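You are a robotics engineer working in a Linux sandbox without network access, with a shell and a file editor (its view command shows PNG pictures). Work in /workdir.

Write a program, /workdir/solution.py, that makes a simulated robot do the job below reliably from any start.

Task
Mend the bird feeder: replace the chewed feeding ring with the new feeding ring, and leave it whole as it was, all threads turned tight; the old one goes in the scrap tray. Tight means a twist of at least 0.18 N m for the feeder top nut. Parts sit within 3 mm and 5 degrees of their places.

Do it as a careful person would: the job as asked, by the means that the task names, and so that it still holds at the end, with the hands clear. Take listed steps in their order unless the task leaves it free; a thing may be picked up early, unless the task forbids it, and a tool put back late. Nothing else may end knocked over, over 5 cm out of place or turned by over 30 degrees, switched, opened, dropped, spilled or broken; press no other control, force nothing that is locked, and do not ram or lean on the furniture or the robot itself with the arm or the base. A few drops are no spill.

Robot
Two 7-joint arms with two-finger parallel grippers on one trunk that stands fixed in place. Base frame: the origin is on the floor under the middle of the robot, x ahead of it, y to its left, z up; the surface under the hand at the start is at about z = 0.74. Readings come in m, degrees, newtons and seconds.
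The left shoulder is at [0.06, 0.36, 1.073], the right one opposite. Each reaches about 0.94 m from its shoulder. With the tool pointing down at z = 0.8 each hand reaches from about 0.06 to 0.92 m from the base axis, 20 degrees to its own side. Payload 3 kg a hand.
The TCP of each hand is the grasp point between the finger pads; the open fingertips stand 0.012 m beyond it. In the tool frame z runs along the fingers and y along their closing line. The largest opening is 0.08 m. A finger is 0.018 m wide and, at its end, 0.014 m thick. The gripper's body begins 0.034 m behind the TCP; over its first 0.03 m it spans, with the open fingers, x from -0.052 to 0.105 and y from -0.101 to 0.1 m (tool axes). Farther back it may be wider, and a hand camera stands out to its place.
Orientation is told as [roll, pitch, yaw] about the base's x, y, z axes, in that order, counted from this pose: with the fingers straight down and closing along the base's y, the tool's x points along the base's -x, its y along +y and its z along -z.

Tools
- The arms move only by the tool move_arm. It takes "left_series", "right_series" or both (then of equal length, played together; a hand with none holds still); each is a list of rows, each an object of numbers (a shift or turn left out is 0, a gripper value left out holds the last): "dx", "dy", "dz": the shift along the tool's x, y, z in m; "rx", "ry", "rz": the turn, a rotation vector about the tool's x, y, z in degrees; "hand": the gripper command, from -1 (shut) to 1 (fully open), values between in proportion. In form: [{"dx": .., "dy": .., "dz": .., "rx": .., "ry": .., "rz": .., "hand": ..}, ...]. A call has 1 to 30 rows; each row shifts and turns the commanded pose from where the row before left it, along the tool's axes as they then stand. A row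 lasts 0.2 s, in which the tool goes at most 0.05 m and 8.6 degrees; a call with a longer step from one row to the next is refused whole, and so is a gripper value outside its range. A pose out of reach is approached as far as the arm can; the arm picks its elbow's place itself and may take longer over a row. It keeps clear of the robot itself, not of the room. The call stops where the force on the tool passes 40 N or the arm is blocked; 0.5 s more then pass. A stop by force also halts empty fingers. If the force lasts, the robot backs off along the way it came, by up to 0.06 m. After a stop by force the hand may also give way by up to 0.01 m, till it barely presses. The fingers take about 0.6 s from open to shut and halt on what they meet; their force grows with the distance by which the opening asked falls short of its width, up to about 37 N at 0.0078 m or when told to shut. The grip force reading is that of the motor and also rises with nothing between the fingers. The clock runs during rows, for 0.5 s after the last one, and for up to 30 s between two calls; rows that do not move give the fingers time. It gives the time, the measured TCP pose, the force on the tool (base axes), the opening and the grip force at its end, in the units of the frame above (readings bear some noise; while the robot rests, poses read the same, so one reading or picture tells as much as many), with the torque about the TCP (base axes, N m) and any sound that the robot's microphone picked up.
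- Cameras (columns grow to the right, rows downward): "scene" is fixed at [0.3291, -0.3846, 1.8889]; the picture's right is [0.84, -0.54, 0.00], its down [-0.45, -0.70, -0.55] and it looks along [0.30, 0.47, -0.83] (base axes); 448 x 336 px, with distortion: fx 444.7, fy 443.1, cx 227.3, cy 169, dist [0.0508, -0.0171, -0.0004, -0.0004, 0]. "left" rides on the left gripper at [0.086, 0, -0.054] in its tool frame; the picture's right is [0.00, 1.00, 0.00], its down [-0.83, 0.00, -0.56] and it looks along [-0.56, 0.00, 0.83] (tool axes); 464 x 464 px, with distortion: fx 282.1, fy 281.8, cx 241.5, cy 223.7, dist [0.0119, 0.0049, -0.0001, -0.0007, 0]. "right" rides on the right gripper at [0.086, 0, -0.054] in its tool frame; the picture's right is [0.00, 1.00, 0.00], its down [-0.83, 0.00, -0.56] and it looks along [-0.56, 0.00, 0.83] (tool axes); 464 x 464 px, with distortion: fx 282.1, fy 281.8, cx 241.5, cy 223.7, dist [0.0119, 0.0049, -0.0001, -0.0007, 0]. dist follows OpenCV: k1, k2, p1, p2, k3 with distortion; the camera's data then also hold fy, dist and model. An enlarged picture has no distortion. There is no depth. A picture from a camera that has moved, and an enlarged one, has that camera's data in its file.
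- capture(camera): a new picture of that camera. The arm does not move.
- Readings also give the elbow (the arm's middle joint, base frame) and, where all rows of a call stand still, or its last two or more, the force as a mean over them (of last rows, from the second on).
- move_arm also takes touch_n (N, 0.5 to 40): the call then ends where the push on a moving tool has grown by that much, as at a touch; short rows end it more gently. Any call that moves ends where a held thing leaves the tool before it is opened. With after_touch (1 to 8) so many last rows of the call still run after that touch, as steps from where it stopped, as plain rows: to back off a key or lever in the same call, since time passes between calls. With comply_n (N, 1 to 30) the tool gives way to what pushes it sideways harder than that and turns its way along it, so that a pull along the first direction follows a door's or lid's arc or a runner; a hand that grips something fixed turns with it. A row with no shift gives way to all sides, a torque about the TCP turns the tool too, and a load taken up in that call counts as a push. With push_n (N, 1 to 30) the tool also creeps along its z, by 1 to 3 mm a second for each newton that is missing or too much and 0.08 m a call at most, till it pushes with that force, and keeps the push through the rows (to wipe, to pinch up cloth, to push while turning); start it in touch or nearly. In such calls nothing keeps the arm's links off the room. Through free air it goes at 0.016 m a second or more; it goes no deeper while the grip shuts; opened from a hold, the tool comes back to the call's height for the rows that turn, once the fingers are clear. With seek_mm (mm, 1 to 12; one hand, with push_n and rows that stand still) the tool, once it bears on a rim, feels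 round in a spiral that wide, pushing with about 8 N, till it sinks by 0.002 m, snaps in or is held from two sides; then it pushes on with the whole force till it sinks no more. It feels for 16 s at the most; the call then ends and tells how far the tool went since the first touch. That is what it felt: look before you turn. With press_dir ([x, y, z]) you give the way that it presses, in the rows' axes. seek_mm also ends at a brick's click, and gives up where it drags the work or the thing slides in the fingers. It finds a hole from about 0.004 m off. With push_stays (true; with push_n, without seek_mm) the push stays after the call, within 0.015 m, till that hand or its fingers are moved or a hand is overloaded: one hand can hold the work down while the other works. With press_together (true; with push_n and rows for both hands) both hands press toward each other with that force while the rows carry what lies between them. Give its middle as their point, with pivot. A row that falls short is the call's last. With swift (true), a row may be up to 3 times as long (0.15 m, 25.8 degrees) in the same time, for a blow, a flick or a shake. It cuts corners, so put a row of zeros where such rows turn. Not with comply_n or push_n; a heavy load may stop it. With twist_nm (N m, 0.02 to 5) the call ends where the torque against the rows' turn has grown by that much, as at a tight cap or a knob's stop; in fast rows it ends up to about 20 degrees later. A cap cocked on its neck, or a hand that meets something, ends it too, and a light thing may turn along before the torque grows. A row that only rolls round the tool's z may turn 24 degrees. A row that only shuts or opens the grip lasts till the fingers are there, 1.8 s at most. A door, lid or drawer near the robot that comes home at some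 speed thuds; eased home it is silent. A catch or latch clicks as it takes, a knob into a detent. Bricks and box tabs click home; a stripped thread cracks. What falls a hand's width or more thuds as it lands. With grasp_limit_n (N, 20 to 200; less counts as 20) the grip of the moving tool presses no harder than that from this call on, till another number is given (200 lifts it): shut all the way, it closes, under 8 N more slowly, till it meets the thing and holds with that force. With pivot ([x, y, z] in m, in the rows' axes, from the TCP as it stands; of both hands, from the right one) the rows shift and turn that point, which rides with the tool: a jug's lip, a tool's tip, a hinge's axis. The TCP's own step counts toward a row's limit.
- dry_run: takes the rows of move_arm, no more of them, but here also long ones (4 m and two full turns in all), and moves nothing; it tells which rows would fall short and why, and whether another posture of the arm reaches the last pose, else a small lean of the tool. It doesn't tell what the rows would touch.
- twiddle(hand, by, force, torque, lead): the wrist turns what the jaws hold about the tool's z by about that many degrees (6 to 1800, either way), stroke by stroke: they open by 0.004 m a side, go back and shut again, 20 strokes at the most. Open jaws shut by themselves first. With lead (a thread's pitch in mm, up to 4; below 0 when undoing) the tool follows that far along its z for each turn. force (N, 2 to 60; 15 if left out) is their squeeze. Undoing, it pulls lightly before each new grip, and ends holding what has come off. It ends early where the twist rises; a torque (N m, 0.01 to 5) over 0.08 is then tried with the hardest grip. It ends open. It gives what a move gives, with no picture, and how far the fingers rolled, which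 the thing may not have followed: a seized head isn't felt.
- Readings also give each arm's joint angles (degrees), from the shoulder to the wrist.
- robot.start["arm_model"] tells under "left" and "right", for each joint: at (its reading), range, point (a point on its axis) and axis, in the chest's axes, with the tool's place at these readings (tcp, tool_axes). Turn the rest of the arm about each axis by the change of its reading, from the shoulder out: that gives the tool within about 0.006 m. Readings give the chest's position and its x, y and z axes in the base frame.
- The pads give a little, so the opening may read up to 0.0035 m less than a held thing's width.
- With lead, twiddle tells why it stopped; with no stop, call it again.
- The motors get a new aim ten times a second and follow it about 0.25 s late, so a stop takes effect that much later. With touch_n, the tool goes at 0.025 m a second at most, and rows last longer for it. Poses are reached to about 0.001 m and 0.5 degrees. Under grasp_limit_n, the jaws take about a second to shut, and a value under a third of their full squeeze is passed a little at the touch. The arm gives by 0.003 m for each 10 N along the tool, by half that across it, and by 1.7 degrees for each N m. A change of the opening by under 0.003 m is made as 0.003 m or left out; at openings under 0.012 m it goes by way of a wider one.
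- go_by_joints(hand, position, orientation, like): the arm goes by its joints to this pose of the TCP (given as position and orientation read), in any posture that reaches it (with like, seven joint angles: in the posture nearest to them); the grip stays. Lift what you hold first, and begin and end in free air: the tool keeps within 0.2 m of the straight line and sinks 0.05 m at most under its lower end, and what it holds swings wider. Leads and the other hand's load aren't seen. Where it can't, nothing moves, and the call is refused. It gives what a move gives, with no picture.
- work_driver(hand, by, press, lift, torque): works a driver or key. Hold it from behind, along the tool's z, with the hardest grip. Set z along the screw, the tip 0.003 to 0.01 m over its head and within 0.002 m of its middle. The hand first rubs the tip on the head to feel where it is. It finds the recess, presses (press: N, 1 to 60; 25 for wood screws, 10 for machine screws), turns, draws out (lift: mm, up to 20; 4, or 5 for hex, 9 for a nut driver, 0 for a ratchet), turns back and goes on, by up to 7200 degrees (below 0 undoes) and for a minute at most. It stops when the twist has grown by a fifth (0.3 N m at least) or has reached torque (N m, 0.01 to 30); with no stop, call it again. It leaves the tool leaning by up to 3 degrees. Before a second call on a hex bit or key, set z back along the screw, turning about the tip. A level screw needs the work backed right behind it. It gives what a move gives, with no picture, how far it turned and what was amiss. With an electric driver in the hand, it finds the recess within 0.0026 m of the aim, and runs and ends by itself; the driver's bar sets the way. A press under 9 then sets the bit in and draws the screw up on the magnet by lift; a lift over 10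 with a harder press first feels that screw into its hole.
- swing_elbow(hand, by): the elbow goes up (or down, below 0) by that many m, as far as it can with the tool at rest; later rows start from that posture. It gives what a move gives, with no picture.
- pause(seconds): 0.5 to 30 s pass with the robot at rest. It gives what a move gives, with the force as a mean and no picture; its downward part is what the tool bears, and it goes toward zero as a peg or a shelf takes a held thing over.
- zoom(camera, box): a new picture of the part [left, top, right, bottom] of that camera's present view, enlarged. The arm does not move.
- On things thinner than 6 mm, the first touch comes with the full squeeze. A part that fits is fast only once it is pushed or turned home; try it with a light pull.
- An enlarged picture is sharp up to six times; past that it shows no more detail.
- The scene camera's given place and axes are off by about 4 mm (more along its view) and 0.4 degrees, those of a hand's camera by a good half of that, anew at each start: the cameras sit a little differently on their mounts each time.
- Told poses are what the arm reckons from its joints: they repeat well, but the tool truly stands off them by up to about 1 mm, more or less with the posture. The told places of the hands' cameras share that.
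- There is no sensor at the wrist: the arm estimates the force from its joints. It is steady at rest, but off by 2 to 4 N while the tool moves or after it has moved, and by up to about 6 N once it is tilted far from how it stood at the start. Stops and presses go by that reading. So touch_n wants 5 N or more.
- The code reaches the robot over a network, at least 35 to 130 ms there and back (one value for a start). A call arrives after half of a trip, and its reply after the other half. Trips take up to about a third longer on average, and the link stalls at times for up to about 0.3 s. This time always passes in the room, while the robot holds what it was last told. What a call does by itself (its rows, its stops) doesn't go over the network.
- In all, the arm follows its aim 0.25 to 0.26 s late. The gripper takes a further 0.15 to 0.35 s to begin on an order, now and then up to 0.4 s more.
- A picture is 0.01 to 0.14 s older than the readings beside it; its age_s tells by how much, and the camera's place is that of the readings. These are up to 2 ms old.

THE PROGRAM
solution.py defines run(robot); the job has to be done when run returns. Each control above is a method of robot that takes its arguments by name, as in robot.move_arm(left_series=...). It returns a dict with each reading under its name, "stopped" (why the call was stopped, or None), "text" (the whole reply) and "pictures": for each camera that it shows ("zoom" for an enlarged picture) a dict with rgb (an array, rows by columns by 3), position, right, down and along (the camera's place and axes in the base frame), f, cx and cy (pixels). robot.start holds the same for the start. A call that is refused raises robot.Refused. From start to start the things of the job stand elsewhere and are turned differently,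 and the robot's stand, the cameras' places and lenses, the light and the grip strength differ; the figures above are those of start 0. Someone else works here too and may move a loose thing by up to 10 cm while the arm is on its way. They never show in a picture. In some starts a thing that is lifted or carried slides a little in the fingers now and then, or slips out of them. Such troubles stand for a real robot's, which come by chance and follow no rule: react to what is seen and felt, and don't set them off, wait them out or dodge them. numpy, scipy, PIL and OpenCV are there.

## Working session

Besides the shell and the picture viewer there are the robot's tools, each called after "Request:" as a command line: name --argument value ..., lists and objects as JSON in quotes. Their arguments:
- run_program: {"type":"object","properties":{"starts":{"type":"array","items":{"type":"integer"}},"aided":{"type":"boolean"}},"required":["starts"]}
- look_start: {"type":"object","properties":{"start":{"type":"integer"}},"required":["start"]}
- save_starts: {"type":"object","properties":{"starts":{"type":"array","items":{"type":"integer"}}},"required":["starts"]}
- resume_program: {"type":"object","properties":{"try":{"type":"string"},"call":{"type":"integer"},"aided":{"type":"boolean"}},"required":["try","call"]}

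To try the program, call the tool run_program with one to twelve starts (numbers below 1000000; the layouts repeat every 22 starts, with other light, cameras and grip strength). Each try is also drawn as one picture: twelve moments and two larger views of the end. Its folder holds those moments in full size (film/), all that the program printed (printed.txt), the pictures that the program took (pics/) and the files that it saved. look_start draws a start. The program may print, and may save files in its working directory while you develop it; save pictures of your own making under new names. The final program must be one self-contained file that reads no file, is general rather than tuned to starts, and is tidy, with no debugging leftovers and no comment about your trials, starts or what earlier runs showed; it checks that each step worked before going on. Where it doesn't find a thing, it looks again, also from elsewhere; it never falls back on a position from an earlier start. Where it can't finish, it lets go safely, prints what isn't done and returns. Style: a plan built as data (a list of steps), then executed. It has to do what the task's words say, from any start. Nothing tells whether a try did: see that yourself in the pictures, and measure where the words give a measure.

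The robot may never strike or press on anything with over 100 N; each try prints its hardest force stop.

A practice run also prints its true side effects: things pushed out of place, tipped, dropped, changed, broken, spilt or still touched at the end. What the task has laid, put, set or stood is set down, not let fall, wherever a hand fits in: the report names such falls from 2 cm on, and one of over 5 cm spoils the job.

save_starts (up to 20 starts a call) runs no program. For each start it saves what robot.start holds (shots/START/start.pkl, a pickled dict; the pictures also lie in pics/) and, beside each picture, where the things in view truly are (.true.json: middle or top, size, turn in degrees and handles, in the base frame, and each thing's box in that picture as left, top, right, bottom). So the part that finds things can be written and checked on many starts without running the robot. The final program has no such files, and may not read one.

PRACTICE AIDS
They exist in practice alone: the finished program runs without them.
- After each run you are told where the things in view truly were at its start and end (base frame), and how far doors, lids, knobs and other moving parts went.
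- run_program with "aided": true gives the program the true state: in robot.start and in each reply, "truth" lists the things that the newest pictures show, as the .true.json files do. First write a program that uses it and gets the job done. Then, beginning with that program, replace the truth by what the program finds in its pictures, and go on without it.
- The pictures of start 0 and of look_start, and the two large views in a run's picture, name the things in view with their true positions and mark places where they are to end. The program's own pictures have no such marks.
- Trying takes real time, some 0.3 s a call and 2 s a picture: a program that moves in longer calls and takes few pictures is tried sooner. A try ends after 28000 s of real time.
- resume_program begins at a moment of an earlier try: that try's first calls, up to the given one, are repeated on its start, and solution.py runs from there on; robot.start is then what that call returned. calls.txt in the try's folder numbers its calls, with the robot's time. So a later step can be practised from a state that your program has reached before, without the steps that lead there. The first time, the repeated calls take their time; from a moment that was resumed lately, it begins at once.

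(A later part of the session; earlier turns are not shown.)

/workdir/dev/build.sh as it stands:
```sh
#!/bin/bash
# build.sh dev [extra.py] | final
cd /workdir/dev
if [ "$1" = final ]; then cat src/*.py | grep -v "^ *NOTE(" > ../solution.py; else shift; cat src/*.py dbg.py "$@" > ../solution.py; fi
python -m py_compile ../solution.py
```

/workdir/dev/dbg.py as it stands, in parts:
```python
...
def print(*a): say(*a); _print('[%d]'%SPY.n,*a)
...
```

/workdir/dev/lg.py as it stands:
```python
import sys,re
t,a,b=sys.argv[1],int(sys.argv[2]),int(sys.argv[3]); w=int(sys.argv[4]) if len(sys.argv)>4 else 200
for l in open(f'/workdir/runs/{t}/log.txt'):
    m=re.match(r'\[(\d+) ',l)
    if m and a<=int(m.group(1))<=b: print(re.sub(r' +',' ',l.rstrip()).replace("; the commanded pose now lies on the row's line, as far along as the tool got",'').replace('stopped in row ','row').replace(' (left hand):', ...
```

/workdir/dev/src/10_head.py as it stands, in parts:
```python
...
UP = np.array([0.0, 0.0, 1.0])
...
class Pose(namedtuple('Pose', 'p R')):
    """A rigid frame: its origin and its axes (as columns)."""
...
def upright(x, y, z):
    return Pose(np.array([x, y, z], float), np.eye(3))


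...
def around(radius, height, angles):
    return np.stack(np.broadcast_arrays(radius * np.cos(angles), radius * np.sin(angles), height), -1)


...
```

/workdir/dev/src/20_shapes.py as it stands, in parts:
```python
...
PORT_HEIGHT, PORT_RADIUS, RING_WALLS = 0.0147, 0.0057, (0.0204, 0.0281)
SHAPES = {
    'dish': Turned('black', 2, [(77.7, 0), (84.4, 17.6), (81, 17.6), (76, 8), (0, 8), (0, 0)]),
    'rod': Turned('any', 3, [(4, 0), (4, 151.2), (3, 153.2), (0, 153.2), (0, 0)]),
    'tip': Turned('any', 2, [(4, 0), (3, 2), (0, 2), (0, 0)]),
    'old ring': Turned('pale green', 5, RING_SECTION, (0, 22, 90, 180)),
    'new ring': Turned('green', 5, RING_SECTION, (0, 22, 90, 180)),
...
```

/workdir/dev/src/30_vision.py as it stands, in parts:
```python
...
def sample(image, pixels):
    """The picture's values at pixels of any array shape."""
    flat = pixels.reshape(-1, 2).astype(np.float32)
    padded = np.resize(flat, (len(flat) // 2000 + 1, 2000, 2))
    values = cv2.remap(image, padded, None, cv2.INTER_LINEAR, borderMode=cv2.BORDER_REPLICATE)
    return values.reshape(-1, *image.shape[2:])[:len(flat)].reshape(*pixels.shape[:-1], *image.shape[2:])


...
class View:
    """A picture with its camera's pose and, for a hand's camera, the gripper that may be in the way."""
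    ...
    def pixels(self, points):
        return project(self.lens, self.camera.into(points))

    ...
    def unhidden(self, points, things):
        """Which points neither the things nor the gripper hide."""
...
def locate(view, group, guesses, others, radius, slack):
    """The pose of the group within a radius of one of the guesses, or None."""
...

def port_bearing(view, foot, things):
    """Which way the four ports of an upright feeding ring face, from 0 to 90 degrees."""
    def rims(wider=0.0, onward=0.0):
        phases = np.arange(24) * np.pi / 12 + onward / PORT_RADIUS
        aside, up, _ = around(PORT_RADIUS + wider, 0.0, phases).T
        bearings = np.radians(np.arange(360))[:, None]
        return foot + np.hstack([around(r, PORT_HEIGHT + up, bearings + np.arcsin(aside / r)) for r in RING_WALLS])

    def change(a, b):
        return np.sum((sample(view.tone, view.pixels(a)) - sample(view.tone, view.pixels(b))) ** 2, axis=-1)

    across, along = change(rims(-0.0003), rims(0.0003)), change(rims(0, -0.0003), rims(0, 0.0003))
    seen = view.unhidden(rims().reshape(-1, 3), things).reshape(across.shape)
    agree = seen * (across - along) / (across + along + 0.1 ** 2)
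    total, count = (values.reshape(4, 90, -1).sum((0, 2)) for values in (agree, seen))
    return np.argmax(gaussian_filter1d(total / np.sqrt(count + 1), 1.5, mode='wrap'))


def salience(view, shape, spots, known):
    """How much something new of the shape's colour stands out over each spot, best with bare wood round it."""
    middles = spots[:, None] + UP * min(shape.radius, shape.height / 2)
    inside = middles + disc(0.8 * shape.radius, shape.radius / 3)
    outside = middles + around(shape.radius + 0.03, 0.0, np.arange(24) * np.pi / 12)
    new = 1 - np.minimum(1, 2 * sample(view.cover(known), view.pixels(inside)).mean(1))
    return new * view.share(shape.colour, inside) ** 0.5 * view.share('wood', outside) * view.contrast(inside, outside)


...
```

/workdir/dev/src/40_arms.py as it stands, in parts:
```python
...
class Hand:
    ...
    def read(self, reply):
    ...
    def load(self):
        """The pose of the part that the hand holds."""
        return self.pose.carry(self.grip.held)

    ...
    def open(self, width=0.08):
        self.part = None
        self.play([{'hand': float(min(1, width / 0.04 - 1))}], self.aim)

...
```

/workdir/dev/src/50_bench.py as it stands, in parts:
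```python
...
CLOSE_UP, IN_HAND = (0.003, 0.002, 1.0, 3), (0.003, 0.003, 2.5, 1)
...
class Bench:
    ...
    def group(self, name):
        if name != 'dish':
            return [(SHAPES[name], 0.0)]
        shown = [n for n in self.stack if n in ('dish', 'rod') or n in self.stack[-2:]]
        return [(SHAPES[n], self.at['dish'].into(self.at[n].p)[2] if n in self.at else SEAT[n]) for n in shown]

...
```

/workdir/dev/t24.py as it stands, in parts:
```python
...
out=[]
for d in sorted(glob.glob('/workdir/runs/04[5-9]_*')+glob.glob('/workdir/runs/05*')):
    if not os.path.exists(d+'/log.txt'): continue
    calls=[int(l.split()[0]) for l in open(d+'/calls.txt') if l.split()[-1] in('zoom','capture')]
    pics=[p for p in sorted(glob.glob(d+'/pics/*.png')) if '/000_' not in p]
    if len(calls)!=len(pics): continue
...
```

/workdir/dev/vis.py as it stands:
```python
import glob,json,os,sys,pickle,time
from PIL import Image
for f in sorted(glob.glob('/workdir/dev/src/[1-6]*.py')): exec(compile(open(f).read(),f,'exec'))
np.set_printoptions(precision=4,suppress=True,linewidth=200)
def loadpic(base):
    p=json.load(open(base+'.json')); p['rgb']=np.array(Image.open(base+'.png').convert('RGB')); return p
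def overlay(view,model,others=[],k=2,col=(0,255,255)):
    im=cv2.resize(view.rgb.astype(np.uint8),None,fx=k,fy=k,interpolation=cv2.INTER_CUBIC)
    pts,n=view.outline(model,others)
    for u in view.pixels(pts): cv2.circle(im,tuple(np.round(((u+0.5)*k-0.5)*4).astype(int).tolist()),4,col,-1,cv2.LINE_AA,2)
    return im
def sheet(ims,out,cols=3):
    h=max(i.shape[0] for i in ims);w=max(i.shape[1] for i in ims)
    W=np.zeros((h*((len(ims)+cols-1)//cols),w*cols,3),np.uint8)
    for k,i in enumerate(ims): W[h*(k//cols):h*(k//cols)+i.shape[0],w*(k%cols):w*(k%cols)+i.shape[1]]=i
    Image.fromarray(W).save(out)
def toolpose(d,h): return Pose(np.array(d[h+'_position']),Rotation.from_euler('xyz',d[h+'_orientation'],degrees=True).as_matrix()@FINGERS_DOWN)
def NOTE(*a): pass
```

View /workdir/dev/m.png

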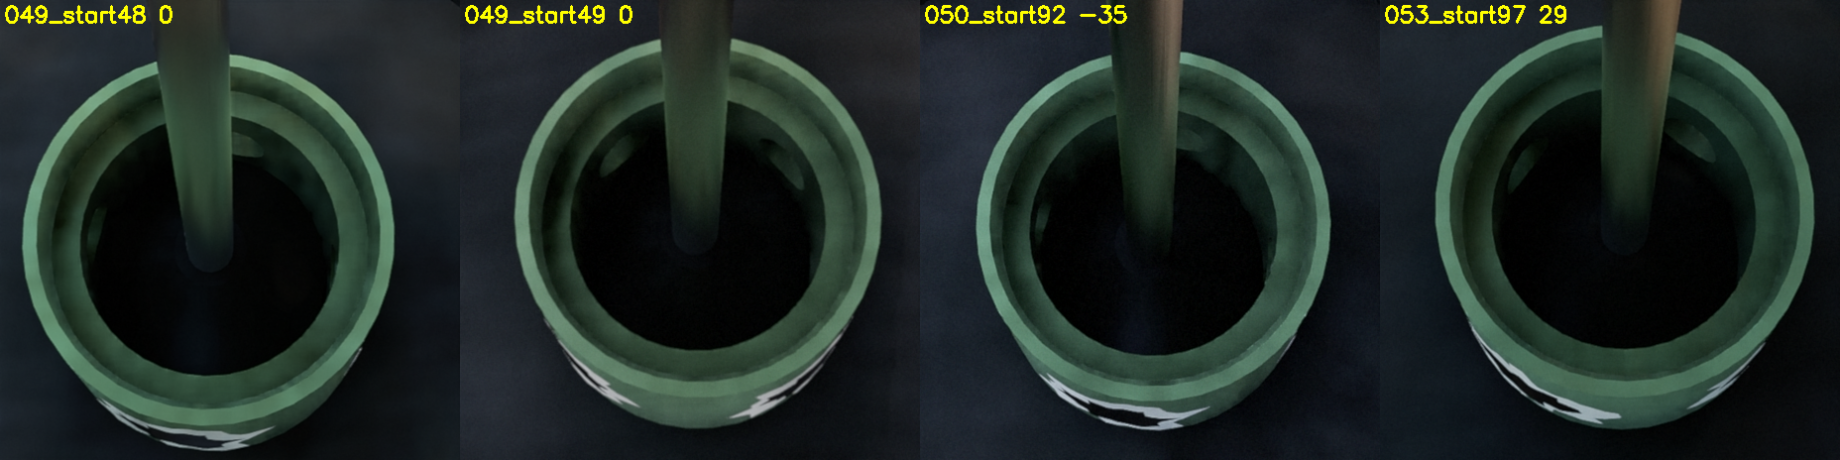

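```bash
cd /workdir/dev; cat > t25.py <<'EOF'
import re
from vis import *
if not os.path.exists('ports2.pkl'):
    D=[]
    for d in sorted(glob.glob('/workdir/runs/04[5-9]_*')+glob.glob('/workdir/runs/05*')):
        if not os.path.exists(d+'/log.txt'): continue
        calls=[int(l.split()[0]) for l in open(d+'/calls.txt') if l.split()[-1] in('zoom','capture')]
        pics=[p for p in sorted(glob.glob(d+'/pics/*.png')) if '/000_' not in p]
        if len(calls)!=len(pics): continue
        pic=dict(zip(calls,pics)); done=set()
        for l in open(d+'/log.txt'):
            if 'STEP put the tube on' in l: break
            m=re.match(r'\[(\d+) .*seen (old ring|new ring) \[(.*?)\] lean (\S+).*yaw (\S+)',l)
            if m and float(m.group(4))<3 and float(m.group(3).split()[2])>0.746 and (m.group(2),m.group(5)) not in done:
                done.add((m.group(2),m.group(5))); f=pic[int(m.group(1))][:-4]; v=View(loadpic(f))
                pose=locate(v,[(SHAPES[m.group(2)],0)],[upright(*np.array(m.group(3).split(),float))],[],0.008,CLOSE_UP)
                if pose: D.append((d.split('/')[-1],m.group(2),f,pose.p,pose.R,float(m.group(5))))
    pickle.dump(D,open('ports2.pkl','wb'))
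D=pickle.load(open('ports2.pkl','rb')); print(len(D))
rng=np.random.default_rng(0)
def profile(view,tone,foot,things,floor,gap=0.0003):
    def rims(wider=0.0, onward=0.0):
        phases = np.arange(24) * np.pi / 12 + onward / PORT_RADIUS
        aside, up, _ = around(PORT_RADIUS + wider, 0.0, phases).T
        bearings = np.radians(np.arange(360))[:, None]
        return foot + np.hstack([around(r, PORT_HEIGHT + up, bearings + np.arcsin(aside / r)) for r in RING_WALLS])
    def change(a, b): return np.sum((sample(tone, view.pixels(a)) - sample(tone, view.pixels(b))) ** 2, axis=-1)
    across, along = change(rims(-gap), rims(gap)), change(rims(0, -gap), rims(0, gap))
    return across,along,rims
res={}
for t,name,f,p,R,yaw in D:
    v=View(loadpic(f)); things=[(SHAPES[name],Pose(p,R)),(SHAPES['rod'],Pose(p,R))]
    seen=v.unhidden(profile(v,v.tone,p,things,0)[2]().reshape(-1,3),things).reshape(360,48)
    t2=np.log(cv2.GaussianBlur(v.rgb,(0,0),1.2)+10)
    for j in range(3):
        foot=p+(rng.normal(size=3)*[.0002,.0002,.0005] if j else 0)
        for tn,tone in (('t25',v.tone),('t10',t2)):
          for gap in (0.0003,0.0006):
            across,along,_=profile(v,tone,foot,things,0,gap)
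            for floor in (0.1,0.2):
                agree=seen*(across-along)/(across+along+floor**2)
                for wn,w in (('both',np.ones(48)),('inner',np.repeat([1,0],24)),('half',np.repeat([1,0.4],24))):
                    total,count=((x*w).reshape(4,90,-1).sum((0,2)) for x in (agree,seen))
                    b=np.argmax(gaussian_filter1d(total/np.sqrt(count+1),1.5,mode='wrap'))
                    res.setdefault((tn,gap,floor,wn),{}).setdefault(name,[]).append(abs((b-yaw+45)%90-45))
for k,r in res.items(): print(k,*['%s n=%d >2: %d >5: %d'%(n,len(e),sum(np.array(e)>2),sum(np.array(e)>5)) for n,e in r.items()])
EOF
time python t25.py
```

```text
141
('t25', 0.0003, 0.1, 'both') old ring n=159 >2: 22 >5: 17 new ring n=264 >2: 19 >5: 12
('t25', 0.0003, 0.1, 'inner') old ring n=159 >2: 26 >5: 21 new ring n=264 >2: 33 >5: 24
('t25', 0.0003, 0.1, 'half') old ring n=159 >2: 23 >5: 16 new ring n=264 >2: 23 >5: 15
('t25', 0.0003, 0.2, 'both') old ring n=159 >2: 19 >5: 15 new ring n=264 >2: 22 >5: 15
('t25', 0.0003, 0.2, 'inner') old ring n=159 >2: 22 >5: 16 new ring n=264 >2: 39 >5: 30
('t25', 0.0003, 0.2, 'half') old ring n=159 >2: 21 >5: 14 new ring n=264 >2: 25 >5: 18
('t25', 0.0006, 0.1, 'both') old ring n=159 >2: 22 >5: 15 new ring n=264 >2: 22 >5: 14
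('t25', 0.0006, 0.1, 'inner') old ring n=159 >2: 25 >5: 18 new ring n=264 >2: 37 >5: 23
('t25', 0.0006, 0.1, 'half') old ring n=159 >2: 19 >5: 15 new ring n=264 >2: 25 >5: 15
('t25', 0.0006, 0.2, 'both') old ring n=159 >2: 17 >5: 11 new ring n=264 >2: 23 >5: 14
('t25', 0.0006, 0.2, 'inner') old ring n=159 >2: 23 >5: 18 new ring n=264 >2: 41 >5: 28
('t25', 0.0006, 0.2, 'half') old ring n=159 >2: 22 >5: 15 new ring n=264 >2: 26 >5: 18
('t10', 0.0003, 0.1, 'both') old ring n=159 >2: 17 >5: 9 new ring n=264 >2: 13 >5: 9
('t10', 0.0003, 0.1, 'inner') old ring n=159 >2: 21 >5: 16 new ring n=264 >2: 24 >5: 15
('t10', 0.0003, 0.1, 'half') old ring n=159 >2: 17 >5: 11 new ring n=264 >2: 14 >5: 11
('t10', 0.0003, 0.2, 'both') old ring n=159 >2: 13 >5: 7 new ring n=264 >2: 14 >5: 9
('t10', 0.0003, 0.2, 'inner') old ring n=159 >2: 22 >5: 16 new ring n=264 >2: 30 >5: 20
('t10', 0.0003, 0.2, 'half') old ring n=159 >2: 17 >5: 12 new ring n=264 >2: 17 >5: 12
('t10', 0.0006, 0.1, 'both') old ring n=159 >2: 18 >5: 12 new ring n=264 >2: 15 >5: 11
('t10', 0.0006, 0.1, 'inner') old ring n=159 >2: 25 >5: 21 new ring n=264 >2: 32 >5: 18
('t10', 0.0006, 0.1, 'half') old ring n=159 >2: 18 >5: 12 new ring n=264 >2: 22 >5: 13
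('t10', 0.0006, 0.2, 'both') old ring n=159 >2: 15 >5: 8 new ring n=264 >2: 18 >5: 12
('t10', 0.0006, 0.2, 'inner') old ring n=159 >2: 20 >5: 15 new ring n=264 >2: 36 >5: 23
('t10', 0.0006, 0.2, 'half') old ring n=159 >2: 15 >5: 9 new ring n=264 >2: 23 >5: 15
real	0m48.160s
user	0m42.911s
sys	0m5.432s
```

```bash
cd /workdir/dev; cat > t26.py <<'EOF'
from vis import *
D=pickle.load(open('ports2.pkl','rb')); rng=np.random.default_rng(0)
def rims(foot,wider=0.0, onward=0.0):
    phases = np.arange(24) * np.pi / 12 + onward / PORT_RADIUS
    aside, up, _ = around(PORT_RADIUS + wider, 0.0, phases).T
    bearings = np.radians(np.arange(360))[:, None]
    return foot + np.hstack([around(r, PORT_HEIGHT + up, bearings + np.arcsin(aside / r)) for r in RING_WALLS])
res={}; best=[]; bad=[]
for t,name,f,p,R,yaw in D:
    v=View(loadpic(f)); things=[(SHAPES[name],Pose(p,R)),(SHAPES['rod'],Pose(p,R))]
    seen=v.unhidden(rims(p).reshape(-1,3),things).reshape(360,48)
    tone=np.log(cv2.GaussianBlur(v.rgb,(0,0),1.2)+10)
    def change(a, b): return np.sum((sample(tone, v.pixels(a)) - sample(tone, v.pixels(b))) ** 2, axis=-1)
    for j in range(3):
        foot0=p+(rng.normal(size=3)*[.0002,.0002,.0005] if j else 0); P={}
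        for dz in (-2,-1,0,1,2):
            foot=foot0+UP*dz*0.0007; g=0.0004
            across,along=change(rims(foot,-g),rims(foot,g)),change(rims(foot,0,-g),rims(foot,0,g))
            for floor in (0.2,0.35,0.6):
                agree=seen*(across-along)/(across+along+floor**2)
                total,count=(x.reshape(4,90,-1).sum((0,2)) for x in (agree,seen))
                P[floor,dz]=gaussian_filter1d(total/np.sqrt(count+1),1.5,mode='wrap')
        if j==0: best.append(np.argmax([P[0.2,dz][int(yaw)%90] for dz in (-2,-1,0,1,2)])-2)
        for floor in (0.2,0.35,0.6):
            for dzs in ((0,),(-1,0,1),(-2,-1,0,1,2)):
                for how in (np.max,np.mean):
                    b=np.argmax(how([P[floor,dz] for dz in dzs],axis=0)); e=abs((b-yaw+45)%90-45)
                    res.setdefault((floor,len(dzs),how.__name__),{}).setdefault(name,[]).append(e)
                    if e>4 and (floor,len(dzs),how)==(0.2,5,np.max): bad.append((t,name,e))
for k,r in res.items(): print(k,*['%s n=%d >2: %d >5: %d'%(n,len(e),sum(np.array(e)>2),sum(np.array(e)>5)) for n,e in r.items()])
print(np.bincount(np.array(best)+2),bad)
EOF
time python t26.py
```

```text
(0.2, 1, 'max') old ring n=159 >2: 14 >5: 8 new ring n=264 >2: 16 >5: 10
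(0.2, 1, 'mean') old ring n=159 >2: 14 >5: 8 new ring n=264 >2: 16 >5: 10
(0.2, 3, 'max') old ring n=159 >2: 12 >5: 4 new ring n=264 >2: 9 >5: 6
(0.2, 3, 'mean') old ring n=159 >2: 14 >5: 8 new ring n=264 >2: 13 >5: 11
(0.2, 5, 'max') old ring n=159 >2: 9 >5: 4 new ring n=264 >2: 7 >5: 5
(0.2, 5, 'mean') old ring n=159 >2: 15 >5: 8 new ring n=264 >2: 15 >5: 11
(0.35, 1, 'max') old ring n=159 >2: 12 >5: 6 new ring n=264 >2: 18 >5: 10
(0.35, 1, 'mean') old ring n=159 >2: 12 >5: 6 new ring n=264 >2: 18 >5: 10
(0.35, 3, 'max') old ring n=159 >2: 9 >5: 3 new ring n=264 >2: 10 >5: 7
(0.35, 3, 'mean') old ring n=159 >2: 11 >5: 5 new ring n=264 >2: 15 >5: 11
(0.35, 5, 'max') old ring n=159 >2: 6 >5: 4 new ring n=264 >2: 8 >5: 6
(0.35, 5, 'mean') old ring n=159 >2: 12 >5: 6 new ring n=264 >2: 18 >5: 15
(0.6, 1, 'max') old ring n=159 >2: 10 >5: 5 new ring n=264 >2: 21 >5: 12
(0.6, 1, 'mean') old ring n=159 >2: 10 >5: 5 new ring n=264 >2: 21 >5: 12
(0.6, 3, 'max') old ring n=159 >2: 7 >5: 4 new ring n=264 >2: 10 >5: 7
(0.6, 3, 'mean') old ring n=159 >2: 11 >5: 5 new ring n=264 >2: 19 >5: 13
(0.6, 5, 'max') old ring n=159 >2: 6 >5: 4 new ring n=264 >2: 8 >5: 6
(0.6, 5, 'mean') old ring n=159 >2: 10 >5: 4 new ring n=264 >2: 24 >5: 20
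[  1   8 126   3   3] [('050_start89', 'old ring', np.float64(7.0)), ('050_start92', 'old ring', np.float64(5.0)), ('053_start97', 'old ring', np.float64(28.0)), ('053_start97', 'old ring', np.float64(27.0)), ('053_start97', 'old ring', np.float64(28.0)), ('053_start97', 'new ring', np.float64(6.0)), ('053_start97', 'new ring', np.float64(7.0)), ('053_start97', 'new ring', np.float64(34.0)), ('053_start97', 'new ring', np.float64(34.0)), ('053_start97', 'new ring', np.float64(33.0)), ('056_start111', 'old ring', np.float64(5.0)), ('056_start111', 'old ring', np.float64(5.0))]
real	0m36.834s
user	0m32.078s
sys	0m4.893s
```

```bash
cd /workdir/dev; python - <<'EOF'
s=open('src/30_vision.py').read()
a=s.index("def port_bearing"); b=s.index("def salience")
s=s[:a]+'''def port_bearing(view, foot, things):
    """Which way the four ports of an upright feeding ring face, from 0 to 90 degrees."""
    def rims(lift=0.0, wider=0.0, onward=0.0):
        phases = np.arange(24) * np.pi / 12 + onward / PORT_RADIUS
        aside, up, _ = around(PORT_RADIUS + wider, 0.0, phases).T
        bearings = np.radians(np.arange(360).reshape(4, 90, 1))
        walls = [around(r, PORT_HEIGHT + lift + up, bearings + np.arcsin(aside / r)) for r in RING_WALLS]
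        return foot + np.concatenate(walls, axis=2)

    def change(a, b):
        return np.sum((sample(tone, view.pixels(a)) - sample(tone, view.pixels(b))) ** 2, axis=-1)

    tone = np.log(cv2.GaussianBlur(view.rgb, (0, 0), 1.2) + 10)   # brings out the ring's dark inside
    seen, merits = view.unhidden(rims().reshape(-1, 3), things).reshape(4, 90, -1), []
    for lift in np.arange(-2, 3) * 0.0007:
        across = change(rims(lift, wider=-0.0004), rims(lift, wider=0.0004))
        along = change(rims(lift, onward=-0.0004), rims(lift, onward=0.0004))
        agree = seen * (across - along) / (across + along + 0.3 ** 2)
        merits.append(agree.sum((0, 2)) / np.sqrt(seen.sum((0, 2)) + 1))
    return np.argmax(gaussian_filter1d(merits, 1.5, mode='wrap').max(0))


'''+s[b:]
open('src/30_vision.py','w').write(s)
EOF
python t24.py | awk '{printf "%s ", $3}'; ./build.sh dev
```

```text
 1.0 0.0 -1.0 1.0 0.0 0.0 0.0 0.0 0.0 1.0 1.0 0.0 1.0 0.0 -2.0 -1.0 1.0 0.0 0.0 1.0 0.0 -1.0 0.0 0.0 0.0 1.0 0.0 1.0 1.0 0.0 28.0 0.0 0.0 0.0 1.0 0.0 2.0 0.0 1.0 1.0 0.0 1.0 -1.0 0.0 0.0 0.0 0.0 0.0 0.0 0.0 0.0 0.0 0.0 
```

Request:
run_program --starts '[130,131,132,133,134,135,136,137,138,139,140,141]' --aided true

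```text
start 130: the program ran to its end; ended at 674 s after 388 calls; force stops 0; side effects: none; picture: runs/057_start130/film.png
truly, at the start (base frame, m): bird feeder dish middle [0.665, 0.083, 0.821], turned -114.0 degrees; new feeding ring middle [0.775, 0.295, 0.758], turned -99.0 degrees; seed tube middle [0.665, 0.083, 0.816], turned -114.0 degrees; feeder roof middle [0.665, 0.083, 0.868], turned -114.0 degrees; feeder top nut middle [0.665, 0.083, 0.902], turned -114.0 degrees; chewed feeding ring middle [0.665, 0.083, 0.766], turned -114.0 degrees; feeder scrap top [0.65, -0.18, 0.744], turned -90.0 degrees; scrap tray middle [0.65, -0.18, 0.755], turned -90.0 degrees
truly, at the end (base frame, m): bird feeder dish middle [0.664, 0.088, 0.821], turned -114.0 degrees; new feeding ring middle [0.664, 0.088, 0.766], turned -114.0 degrees; seed tube middle [0.664, 0.088, 0.816], turned -113.0 degrees; feeder roof middle [0.664, 0.088, 0.868], turned -112.0 degrees; feeder top nut middle [0.664, 0.088, 0.902], turned -57.0 degrees; chewed feeding ring middle [0.651, -0.181, 0.762], turned -122.0 degrees; feeder scrap top [0.65, -0.18, 0.744], turned -90.0 degrees
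[187] Trouble: the new ring does not sit in its place.
[388] The feeder is mended and the chewed ring is in the scrap tray.

start 131: the program ran to its end; ended at 609 s after 354 calls; force stops 0; side effects: none; picture: runs/057_start131/film.png
truly, at the start (base frame, m): bird feeder dish middle [0.66, 0.131, 0.821], turned -68.0 degrees; new feeding ring middle [0.576, 0.362, 0.758], turned -79.0 degrees; seed tube middle [0.66, 0.131, 0.816], turned -68.0 degrees; feeder roof middle [0.66, 0.131, 0.868], turned -68.0 degrees; feeder top nut middle [0.66, 0.131, 0.902], turned -68.0 degrees; chewed feeding ring middle [0.66, 0.131, 0.766], turned -68.0 degrees; feeder scrap top [0.75, -0.08, 0.744], turned -90.0 degrees; scrap tray middle [0.75, -0.08, 0.755], turned -90.0 degrees
truly, at the end (base frame, m): bird feeder dish middle [0.659, 0.127, 0.821], turned -68.0 degrees; new feeding ring middle [0.659, 0.127, 0.766], turned -68.0 degrees; seed tube middle [0.659, 0.127, 0.816], turned -68.0 degrees; feeder roof middle [0.659, 0.127, 0.868], turned -59.0 degrees; feeder top nut middle [0.659, 0.127, 0.902], turned 9.0 degrees; chewed feeding ring middle [0.749, -0.079, 0.762], turned -61.0 degrees; feeder scrap top [0.75, -0.08, 0.744], turned -90.0 degrees
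[354] The feeder is mended and the chewed ring is in the scrap tray.

start 132: the program ran to its end; ended at 709 s after 414 calls; force stops 0; side effects: none; picture: runs/057_start132/film.png
truly, at the start (base frame, m): bird feeder dish middle [0.716, 0.303, 0.821], turned -157.0 degrees; new feeding ring middle [0.847, 0.286, 0.758], turned -97.0 degrees; seed tube middle [0.716, 0.303, 0.816], turned -157.0 degrees; feeder roof middle [0.716, 0.303, 0.868], turned -157.0 degrees; feeder top nut middle [0.716, 0.303, 0.902], turned -157.0 degrees; chewed feeding ring middle [0.716, 0.303, 0.766], turned -157.0 degrees; feeder scrap top [0.691, 0.009, 0.744], turned 15.0 degrees; scrap tray middle [0.691, 0.009, 0.755], turned 15.0 degrees
truly, at the end (base frame, m): bird feeder dish middle [0.71, 0.307, 0.821], turned -155.0 degrees; new feeding ring middle [0.71, 0.306, 0.766], turned -66.0 degrees; seed tube middle [0.71, 0.306, 0.816], turned -156.0 degrees; tube collar middle [0.711, 0.307, 0.859], turned -122.0 degrees; feeder roof middle [0.711, 0.307, 0.868], turned -156.0 degrees; feeder top nut middle [0.71, 0.307, 0.902], turned -136.0 degrees; chewed feeding ring middle [0.69, 0.008, 0.762], turned -176.0 degrees; feeder scrap top [0.691, 0.009, 0.744], turned 15.0 degrees
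[149] Trouble: the tube slipped out of the fingers.
[221] Trouble: the new ring does not sit in its place.
[414] The feeder is mended and the chewed ring is in the scrap tray.

start 133: the program ran to its end; ended at 693 s after 391 calls; force stops 0; side effects: none; picture: runs/057_start133/film.png
truly, at the start (base frame, m): bird feeder dish middle [0.718, 0.135, 0.821], turned -45.0 degrees; new feeding ring middle [0.607, 0.166, 0.758], turned -62.0 degrees; seed tube middle [0.718, 0.135, 0.816], turned -45.0 degrees; feeder roof middle [0.718, 0.135, 0.868], turned -45.0 degrees; feeder top nut middle [0.718, 0.135, 0.902], turned -45.0 degrees; chewed feeding ring middle [0.718, 0.135, 0.766], turned -45.0 degrees; feeder scrap top [0.7, -0.23, 0.744], turned -90.0 degrees; scrap tray middle [0.7, -0.23, 0.755], turned -90.0 degrees
truly, at the end (base frame, m): bird feeder dish middle [0.727, 0.136, 0.821], turned -47.0 degrees; new feeding ring middle [0.727, 0.136, 0.766], turned -133.0 degrees; seed tube middle [0.728, 0.137, 0.816], turned -41.0 degrees; tube collar middle [0.727, 0.137, 0.859], turned -44.0 degrees; feeder roof middle [0.727, 0.136, 0.868], turned -46.0 degrees; feeder top nut middle [0.727, 0.136, 0.902], turned 62.0 degrees; chewed feeding ring middle [0.7, -0.233, 0.762], turned -65.0 degrees; feeder scrap top [0.7, -0.23, 0.744], turned -90.0 degrees
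[255] Trouble: the roof slipped out of the fingers.
[391] The feeder is mended and the chewed ring is in the scrap tray.

start 134: the program ran to its end; ended at 684 s after 386 calls; force stops 0; side effects: none; picture: runs/057_start134/film.png
truly, at the start (base frame, m): bird feeder dish middle [0.579, 0.235, 0.821], turned -134.0 degrees; new feeding ring middle [0.594, 0.347, 0.758], turned -106.0 degrees; seed tube middle [0.579, 0.235, 0.816], turned -134.0 degrees; feeder roof middle [0.579, 0.235, 0.868], turned -134.0 degrees; feeder top nut middle [0.579, 0.235, 0.902], turned -134.0 degrees; chewed feeding ring middle [0.579, 0.235, 0.766], turned -134.0 degrees; feeder scrap top [0.65, -0.08, 0.744], turned -90.0 degrees; scrap tray middle [0.65, -0.08, 0.755], turned -90.0 degrees
truly, at the end (base frame, m): bird feeder dish middle [0.579, 0.234, 0.821], turned -134.0 degrees; new feeding ring middle [0.579, 0.234, 0.766], turned -44.0 degrees; seed tube middle [0.579, 0.233, 0.816], turned -142.0 degrees; feeder roof middle [0.579, 0.233, 0.868], turned -135.0 degrees; feeder top nut middle [0.579, 0.234, 0.902], turned -8.0 degrees; chewed feeding ring middle [0.648, -0.082, 0.762], turned -153.0 degrees; feeder scrap top [0.65, -0.08, 0.744], turned -90.0 degrees; rack end middle [0.454, -0.8, 0.8], turned -90.0 degrees
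[386] The feeder is mended and the chewed ring is in the scrap tray.

start 135: the program ran to its end; ended at 781 s after 426 calls; force stops 0; side effects: none; picture: runs/057_start135/film.png
truly, at the start (base frame, m): bird feeder dish middle [0.605, 0.082, 0.821], turned -135.0 degrees; new feeding ring middle [0.796, 0.336, 0.758], turned -100.0 degrees; seed tube middle [0.605, 0.082, 0.816], turned -135.0 degrees; feeder roof middle [0.605, 0.082, 0.868], turned -135.0 degrees; feeder top nut middle [0.605, 0.082, 0.902], turned -135.0 degrees; chewed feeding ring middle [0.605, 0.082, 0.766], turned -135.0 degrees; feeder scrap top [0.7, -0.23, 0.744], turned -90.0 degrees; scrap tray middle [0.7, -0.23, 0.755], turned -90.0 degrees
truly, at the end (base frame, m): bird feeder dish middle [0.611, 0.083, 0.821], turned -135.0 degrees; new feeding ring middle [0.61, 0.083, 0.766], turned -46.0 degrees; seed tube middle [0.61, 0.083, 0.816], turned -137.0 degrees; feeder roof middle [0.611, 0.083, 0.868], turned -137.0 degrees; feeder top nut middle [0.611, 0.083, 0.902], turned 99.0 degrees; chewed feeding ring middle [0.698, -0.23, 0.762], turned -134.0 degrees; feeder scrap top [0.7, -0.23, 0.744], turned -90.0 degrees
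[172] Trouble: the new ring slipped out of the fingers.
[287] Trouble: the nut slipped out of the fingers.
[426] The feeder is mended and the chewed ring is in the scrap tray.

start 136: the program ran to its end; ended at 875 s after 483 calls; force stops 1, the hardest at 40 N; side effects: none; picture: runs/057_start136/film.png
truly, at the start (base frame, m): bird feeder dish middle [0.62, 0.288, 0.821], turned -168.0 degrees; new feeding ring middle [0.645, 0.223, 0.77], turned -121.0 degrees; seed tube middle [0.62, 0.288, 0.816], turned -168.0 degrees; feeder roof middle [0.62, 0.288, 0.868], turned -168.0 degrees; feeder top nut middle [0.62, 0.288, 0.902], turned -168.0 degrees; chewed feeding ring middle [0.62, 0.288, 0.766], turned -168.0 degrees; feeder scrap top [0.65, -0.33, 0.744], turned -90.0 degrees
truly, at the end (base frame, m): bird feeder dish middle [0.622, 0.282, 0.821], turned -172.0 degrees; new feeding ring middle [0.622, 0.282, 0.766], turned 13.0 degrees; seed tube middle [0.622, 0.282, 0.816], turned -176.0 degrees; tube collar middle [0.621, 0.282, 0.859], turned -159.0 degrees; feeder roof middle [0.622, 0.282, 0.868], turned -174.0 degrees; feeder top nut middle [0.622, 0.282, 0.902], turned 14.0 degrees; chewed feeding ring middle [0.649, -0.33, 0.762], turned -155.0 degrees; feeder scrap top [0.65, -0.33, 0.744], turned -90.0 degrees
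[236] Trouble: the new ring slipped out of the fingers.
[300] Trouble: the left arm was stopped: stopped in row 4 (left hand): the force on the tool passed its limit at 40 N (the readings are from after the stop); the commanded pose is now the measured one.
[483] The feeder is mended and the chewed ring is in the scrap tray.

start 137: the program ran to its end; ended at 895 s after 462 calls; force stops 0; side effects: none; picture: runs/057_start137/film.png
truly, at the start (base frame, m): bird feeder dish middle [0.591, 0.268, 0.823], turned -111.0 degrees; new feeding ring middle [0.586, 0.361, 0.766], turned -100.0 degrees; seed tube middle [0.591, 0.269, 0.818], turned -110.0 degrees; feeder roof middle [0.591, 0.268, 0.87], turned -110.0 degrees; feeder top nut middle [0.591, 0.266, 0.904], turned -111.0 degrees; chewed feeding ring middle [0.59, 0.27, 0.768], turned -110.0 degrees; feeder scrap top [0.65, -0.18, 0.744], turned -90.0 degrees; scrap tray middle [0.65, -0.18, 0.755], turned -90.0 degrees
truly, at the end (base frame, m): bird feeder dish middle [0.596, 0.268, 0.821], turned -113.0 degrees; new feeding ring middle [0.596, 0.269, 0.766], turned -135.0 degrees; seed tube middle [0.595, 0.269, 0.816], turned -132.0 degrees; tube collar middle [0.596, 0.269, 0.859], turned -97.0 degrees; feeder roof middle [0.596, 0.269, 0.868], turned -108.0 degrees; feeder top nut middle [0.596, 0.268, 0.902], turned 11.0 degrees; chewed feeding ring middle [0.649, -0.178, 0.762], turned -165.0 degrees; feeder scrap top [0.65, -0.18, 0.744], turned -90.0 degrees
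[462] The feeder is mended and the chewed ring is in the scrap tray.

start 138: the program ran to its end; ended at 611 s after 355 calls; force stops 0; side effects: none; picture: runs/057_start138/film.png
truly, at the start (base frame, m): bird feeder dish middle [0.483, -0.02, 0.821], turned -128.0 degrees; new feeding ring middle [0.587, 0.307, 0.758], turned -93.0 degrees; seed tube middle [0.483, -0.02, 0.816], turned -128.0 degrees; feeder roof middle [0.483, -0.02, 0.868], turned -128.0 degrees; feeder top nut middle [0.483, -0.02, 0.902], turned -128.0 degrees; chewed feeding ring middle [0.483, -0.02, 0.766], turned -128.0 degrees; feeder scrap top [0.6, -0.23, 0.744], turned -90.0 degrees; scrap tray middle [0.6, -0.23, 0.755], turned -90.0 degrees; bird feeder leaflet middle [0.882, 0.045, 0.873], turned -86.0 degrees
truly, at the end (base frame, m): bird feeder dish middle [0.48, -0.032, 0.821], turned -126.0 degrees; new feeding ring middle [0.48, -0.033, 0.766], turned -126.0 degrees; feeder roof middle [0.48, -0.032, 0.868], turned -136.0 degrees; feeder top nut middle [0.48, -0.032, 0.902], turned 165.0 degrees; chewed feeding ring middle [0.601, -0.23, 0.762], turned -123.0 degrees; feeder scrap top [0.6, -0.23, 0.744], turned -90.0 degrees
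[355] The feeder is mended and the chewed ring is in the scrap tray.

start 139: the program ran to its end; ended at 648 s after 361 calls; force stops 0; side effects: none; picture: runs/057_start139/film.png
truly, at the start (base frame, m): bird feeder dish middle [0.642, 0.253, 0.821], turned -71.0 degrees; new feeding ring middle [0.579, 0.42, 0.758], turned -74.0 degrees; seed tube middle [0.642, 0.253, 0.816], turned -71.0 degrees; feeder roof middle [0.643, 0.253, 0.868], turned -71.0 degrees; feeder top nut middle [0.642, 0.253, 0.902], turned -71.0 degrees; chewed feeding ring middle [0.642, 0.253, 0.766], turned -71.0 degrees; feeder scrap top [0.75, -0.13, 0.744], turned -90.0 degrees; scrap tray middle [0.75, -0.13, 0.755], turned -90.0 degrees
truly, at the end (base frame, m): bird feeder dish middle [0.645, 0.251, 0.821], turned -71.0 degrees; new feeding ring middle [0.645, 0.251, 0.766], turned -73.0 degrees; seed tube middle [0.646, 0.252, 0.816], turned -71.0 degrees; feeder roof middle [0.646, 0.251, 0.868], turned -91.0 degrees; feeder top nut middle [0.645, 0.251, 0.902], turned -129.0 degrees; chewed feeding ring middle [0.748, -0.129, 0.762], turned -40.0 degrees; feeder scrap top [0.75, -0.13, 0.744], turned -90.0 degrees
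[361] The feeder is mended and the chewed ring is in the scrap tray.

start 140: the program ran to its end; ended at 621 s after 354 calls; force stops 0; side effects: none; picture: runs/057_start140/film.png
truly, at the start (base frame, m): bird feeder dish middle [0.682, 0.072, 0.821], turned -121.0 degrees; new feeding ring middle [0.73, 0.269, 0.758], turned -106.0 degrees; seed tube middle [0.682, 0.072, 0.816], turned -121.0 degrees; feeder roof middle [0.682, 0.072, 0.868], turned -121.0 degrees; feeder top nut middle [0.682, 0.072, 0.902], turned -121.0 degrees; chewed feeding ring middle [0.682, 0.072, 0.766], turned -121.0 degrees; feeder scrap top [0.7, -0.18, 0.744], turned -90.0 degrees; scrap tray middle [0.7, -0.18, 0.755], turned -90.0 degrees; bird feeder leaflet middle [0.974, 0.253, 0.873], turned -88.0 degrees
truly, at the end (base frame, m): bird feeder dish middle [0.682, 0.068, 0.821], turned -121.0 degrees; new feeding ring middle [0.681, 0.068, 0.766], turned -122.0 degrees; seed tube middle [0.682, 0.068, 0.816], turned -121.0 degrees; feeder roof middle [0.682, 0.069, 0.868], turned -126.0 degrees; feeder top nut middle [0.682, 0.068, 0.902], turned 53.0 degrees; chewed feeding ring middle [0.7, -0.181, 0.762], turned -120.0 degrees; feeder scrap top [0.7, -0.18, 0.744], turned -90.0 degrees
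[354] The feeder is mended and the chewed ring is in the scrap tray.

start 141: the program ran to its end; ended at 768 s after 420 calls; force stops 0; side effects: none; picture: runs/057_start141/film.png
truly, at the start (base frame, m): bird feeder dish middle [0.706, 0.187, 0.822], turned -70.0 degrees; new feeding ring middle [0.682, 0.277, 0.766], turned -92.0 degrees; seed tube middle [0.705, 0.186, 0.817], turned -69.0 degrees; feeder roof middle [0.706, 0.186, 0.869], turned -69.0 degrees; feeder top nut middle [0.706, 0.186, 0.903], turned -70.0 degrees; chewed feeding ring middle [0.705, 0.187, 0.767], turned -69.0 degrees; feeder scrap top [0.75, -0.13, 0.744], turned -90.0 degrees; scrap tray middle [0.75, -0.13, 0.755], turned -90.0 degrees
truly, at the end (base frame, m): bird feeder dish middle [0.672, 0.147, 0.821], turned -16.0 degrees; new feeding ring middle [0.672, 0.147, 0.766], turned -18.0 degrees; seed tube middle [0.673, 0.147, 0.816], turned -17.0 degrees; feeder roof middle [0.672, 0.147, 0.868], turned -21.0 degrees; feeder top nut middle [0.672, 0.147, 0.902], turned -128.0 degrees; chewed feeding ring middle [0.751, -0.128, 0.762], turned -4.0 degrees; feeder scrap top [0.75, -0.13, 0.744], turned -90.0 degrees
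[420] The feeder is mended and the chewed ring is in the scrap tray.
```

```bash
cd /workdir/dev; python lg.py 057_start130 172 205 200; echo; python lg.py 057_start132 208 224 200; echo; python lg.py 057_start136 286 312 220
```

```text
[173 299s] held new ring off [ 0.5 -0.1 -0.1] tilt 0.3 0.66/0.94 err [-0.1 0.6 0.9] tilt 1 yaw -129.0
[174 299s] seen tip [0.6661 0.0822 0.9015] lean 0.0 0.77/1.00 err [0.1 0.2 1.9] tilt 0 yaw -113.0
[176 307s] mv l [0.6657 0.0857 0.8147] yaw 110 d [-0.6 0.7 0.4] F [ 2.4 2.3 -0.5] T [-0.19 0.03 -0.02] w 0.0546 {'touch_n': 9}
[177 308s] mv l [0.6661 0.0855 0.8051] yaw 110 d [-0.2 0.4 0.6] F [ 1.1 2.6 -1.3] T [-0.33 -0.1 0.24] w 0.0546 {'touch_n': 9}
[179 310s] mv l [0.6651 0.0848 0.7933] yaw 110 d [-0.2 0.1 0.2] F [ 0.8 2. -0.3] T [-0.12 0.03 0.13] w 0.0546 {'touch_n': 9}
[180 312s] mv l [0.6651 0.085 0.7907] yaw 110 d [-0.2 0.3 14.5] F [ 1.4 1.3 -0.7] T [-0.12 -0.05 0.03] w 0.0546 {'touch_n': 7} row3 TOUCH
[180 312s] lowered new ring 5.3
[181 312s] held new ring off [-0.5 0.2 -0.2] tilt 0.6 0.77/0.85 err [ 0.3 -0.2 1.4] tilt 1 yaw -129.0
[182 322s] mv l [0.6605 0.0918 0.7842] yaw 110 d [-4.6 6.8 -6.5] F [-7.7 -3.3 10.3] T [-0.03 -0.1 0.42] w 0.0546 {'push_n': 7, 'seek_mm': 3, 'press_dir': [-0.9135454576426011, -0.00993746212484009, 0.
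[183 322s] held new ring off [ 0.3 -0. 0.1] tilt 0.2 0.73/0.79 err [-0.4 -0.2 1.1] tilt 0 yaw -129.0
[183 322s] felt -0.001201477201505985
[185 326s] mv l [0.6506 0.1258 0.8411] yaw 110 d [ 1. 3.9 -3.1] F [ 1.5 2.5 -2.7] T [-0.36 -0.17 -0.02] w 0.0694
[187 327s] seen new ring [0.6614 0.0884 0.7487] lean 0.3 0.77/0.95 err [-0.5 -0.5 0.7] tilt 0 yaw -129.0
[187 327s] ports new ring 50
[187 327s] seated new ring [-4.7 6.2 -1.6] 0.0
[187 327s] Trouble: the new ring does not sit in its place.
[187 327s] way new ring left tilt 65 yaw 90 lean 0 lands 0
[189 330s] seen dish [0.6613 0.088 0.7429] lean 0.1 0.80/1.00 err [0.2 0.1 2.5] tilt 0 yaw -114.0
[191 332s] seen new ring [0.6615 0.0885 0.749 ] lean 0.3 0.83/0.91 err [-0.5 -0.4 1. ] tilt 0 yaw -129.0
[191 332s] ports new ring 50
[193 336s] mv l [0.6611 0.0917 0.7852] yaw 90 d [-0.2 -0.4 -0.5] F [ 2.6 5.3 -1.2] T [-0.43 -0.04 -0.01] w 0.0796 {'touch_n': 9}
[195 340s] mv l [0.6619 0.0918 0.797 ] yaw 90 d [ 0.6 -0.3 -0.7] F [ 1.5 2.7 -4. ] T [-0.57 -0.01 0. ] w 0.0558 {'touch_n': 12}
[197 343s] held new ring off [ 0.6 -0.3 -0.2] tilt 0.7 0.73/0.94 err [-0.3 -0.3 1. ] tilt 0 yaw -129.0
[199 345s] held new ring off [-0.2 -0.2 -0. ] tilt 0.0 0.71/0.99 err [-0.1 0.3 0.9] tilt 1 yaw -129.0
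[200 345s] seen tip [0.6613 0.0881 0.9021] lean 0.0 0.67/1.00 err [0.3 0.1 2.5] tilt 0 yaw -114.0
[202 353s] mv l [0.6593 0.0923 0.8152] yaw 90 d [-1.3 0.1 -0.8] F [ 2.7 4.5 -1.7] T [-0.36 0.01 0.06] w 0.0558 {'touch_n': 9}
[203 354s] mv l [0.6594 0.0923 0.8052] yaw 90 d [-1.2 0. -1. ] F [ 1.8 3.5 -2.1] T [-0.41 -0.11 0.13] w 0.0558 {'touch_n': 9}

[209 358s] mv l [0.7139 0.3063 0.8132] yaw 110 d [-0.7 -0.9 -0.9] F [-1.1 -0.1 1.4] T [0.38 0.05 0.02] w 0.0546 {'touch_n': 9}
[210 359s] mv l [0.7136 0.3061 0.804 ] yaw 110 d [-1.1 -1.1 -0.3] F [-0.7 0.2 1.3] T [0.31 0.14 0.01] w 0.0546 {'touch_n': 9}
[213 363s] mv l [0.714 0.3071 0.7941] yaw 110 d [-0.1 -0.7 -0.2] F [-0.6 0. 0.3] T [ 0.39 0.01 -0.05] w 0.0546 {'touch_n': 9}
[214 364s] mv l [0.7142 0.3073 0.7905] yaw 110 d [ 0.1 -0.5 14. ] F [-1. 1.4 0.5] T [ 0.37 0.06 -0.06] w 0.0546 {'touch_n': 7} row4 TOUCH
[214 364s] lowered new ring 5.2
[215 364s] held new ring off [0.3 0.3 0.1] tilt 0.1 0.79/0.90 err [-0.5 0.9 1.4] tilt 1 yaw -102.0
[216 382s] mv l [0.709 0.3099 0.7841] yaw 109 d [-5.2 2.6 -6.4] F [ 1.2 -1. 4.5] T [ 0.29 0.21 -0.1 ] w 0.0546 {'push_n': 7, 'seek_mm': 3, 'press_dir': [-0.9156625933395612, 0.002104584020690081, 0.40
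[217 382s] held new ring off [-0.3 -0.1 -0.2] tilt 0.3 0.72/0.86 err [-0.5 0.3 0.8] tilt 0 yaw -102.0
[217 382s] felt -0.0012655491116546624
[219 386s] mv l [0.6975 0.3419 0.8401] yaw 110 d [-0.8 1.8 -4. ] F [-0.3 0.2 -0.4] T [ 0.23 0.02 -0.15] w 0.0695
[221 387s] seen new ring [0.7095 0.3073 0.7485] lean 0.3 0.81/0.94 err [-0.6 0.4 0.5] tilt 0 yaw -102.0
[221 387s] ports new ring 78
[221 387s] seated new ring [-4.9 2.9 -1.5] 0.0
[221 387s] Trouble: the new ring does not sit in its place.
[221 387s] way new ring left tilt 65 yaw 90 lean 0 lands 0
[223 389s] seen dish [0.7099 0.3071 0.7424] lean 0.1 0.84/0.99 err [-0.3 0.1 2. ] tilt 0 yaw -156.0

[286 539s] seen tube [0.5598 0.0501 0.7392] lean 0.1 0.83/1.00 err [-1.1 0.1 -0.8] tilt 0 yaw -148.0
[288 543s] mv l [0.5568 0.0525 0.8014] yaw 130 d [-0.2 0.3 -1. ] F [-3. -2.2 2.2] T [ 0.13 0.01 -0.23] w 0.0796 {'touch_n': 9}
[290 546s] mv l [0.5575 0.0524 0.814 ] yaw 130 d [ 0.5 0.2 -0.4] F [ 0.2 -1.9 -0.8] T [-0.05 -0.19 -0.52] w 0.0472 {'touch_n': 12}
[291 546s] held tube off [ 3. 0.5 -0.5] tilt 0.7 0.36/1.00 0.38/1.00 0.38/1.00 err [-2.3 2.3 10.5] tilt 0 yaw -146.0
[293 550s] held tube off [-0.7 -0.6 0.1] tilt 0.4 0.39/1.00 0.32/1.00 0.28/1.00 err [-1.5 1.7 10.3] tilt 1 yaw -165.0
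[294 550s] seen tip [0.6218 0.2834 0.9005] lean 0.0 0.76/1.00 err [-1.2 0.4 0.9] tilt 0 yaw -171.0
[294 550s] seen new ring [0.6216 0.283 0.7485] lean 0.0 0.84/0.86 err [-1.4 0. 0.5] tilt 0 yaw 13.0
[296 558s] mv l [0.6207 0.2842 0.8596] yaw 110 d [-0.2 -0.6 -0.3] F [-0.7 -1.1 1. ] T [-0.29 0. -0.39] w 0.0472 {'touch_n': 9}
[297 559s] mv l [0.6213 0.2848 0.8576] yaw 110 d [-0.1 -0.1 4. ] F [-3.6 -1.5 11.2] T [-0.43 -0.11 -0.27] w 0.0472
[298 560s] mv l [0.6217 0.2855 0.8574] yaw 110 d [0.3 0.6 3.8] F [-4.7 -1.6 22.1] T [-0.72 0.18 -0.24] w 0.0472
[299 562s] mv l [0.6217 0.2852 0.8575] yaw 110 d [0.3 0.3 3.9] F [-3.9 -2. 30.6] T [-0.76 0.48 -0.37] w 0.0472
[300 563s] mv l [0.6229 0.2854 0.8568] yaw 110 d [1.5 0.5 3.2] F [-1.4 -1.7 -0.2] T [-0.19 -0.07 -0.37] w 0.0472 row4 the force on the tool passed its limit at 40 N (the readings are from after the stop);
[300 563s] Trouble: the left arm was stopped: row4 the force on the tool passed its limit at 40 N (the readings are from after the stop); the commanded pose is now the measured one.
[300 563s] spot tube [0.56 0.05 0.7392]
[302 567s] held tube None 0.27/1.00 0.29/1.00 0.27/1.00
[302 567s] held tube off [ -3.9 2.1 -10.8] tilt 0.3 0.60/1.00 0.61/1.00 0.48/1.00 err [-1.8 -1.7 -0.8] tilt 2 yaw -155.0
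[303 570s] mv l [0.5596 0.0558 0.8218] yaw 120 d [-0.6 0.6 -0.4] F [-0.9 -2.5 -0.1] T [-0.09 0.03 -0.35] w 0.0472 {'touch_n': 8}
[304 572s] mv l [0.5599 0.0562 0.8139] yaw 120 d [-0.3 1. 8.7] F [-1.3 -1.1 0.1] T [ 0.05 0.02 -0.4 ] w 0.0472 {'touch_n': 6} row6 TOUCH
[304 572s] lowered tube 0.1
[308 576s] seen tube [0.5611 0.0505 0.7391] lean 0.1 0.83/1.00 err [-1.9 0.5 -0.9] tilt 0 yaw -156.0
[308 576s] way tube left tilt 65 yaw 130 lean 0 lands 0
[310 578s] seen tube [0.5614 0.0504 0.739 ] lean 0.1 0.83/1.00 err [-1.6 0.3 -1. ] tilt 0 yaw -156.0
[312 582s] mv l [0.5587 0.0522 0.8024] yaw 130 d [-0.6 -0.8 0.1] F [-2.8 -3. 1.1] T [ 0.21 -0.07 -0.21] w 0.08 {'touch_n': 9}
```

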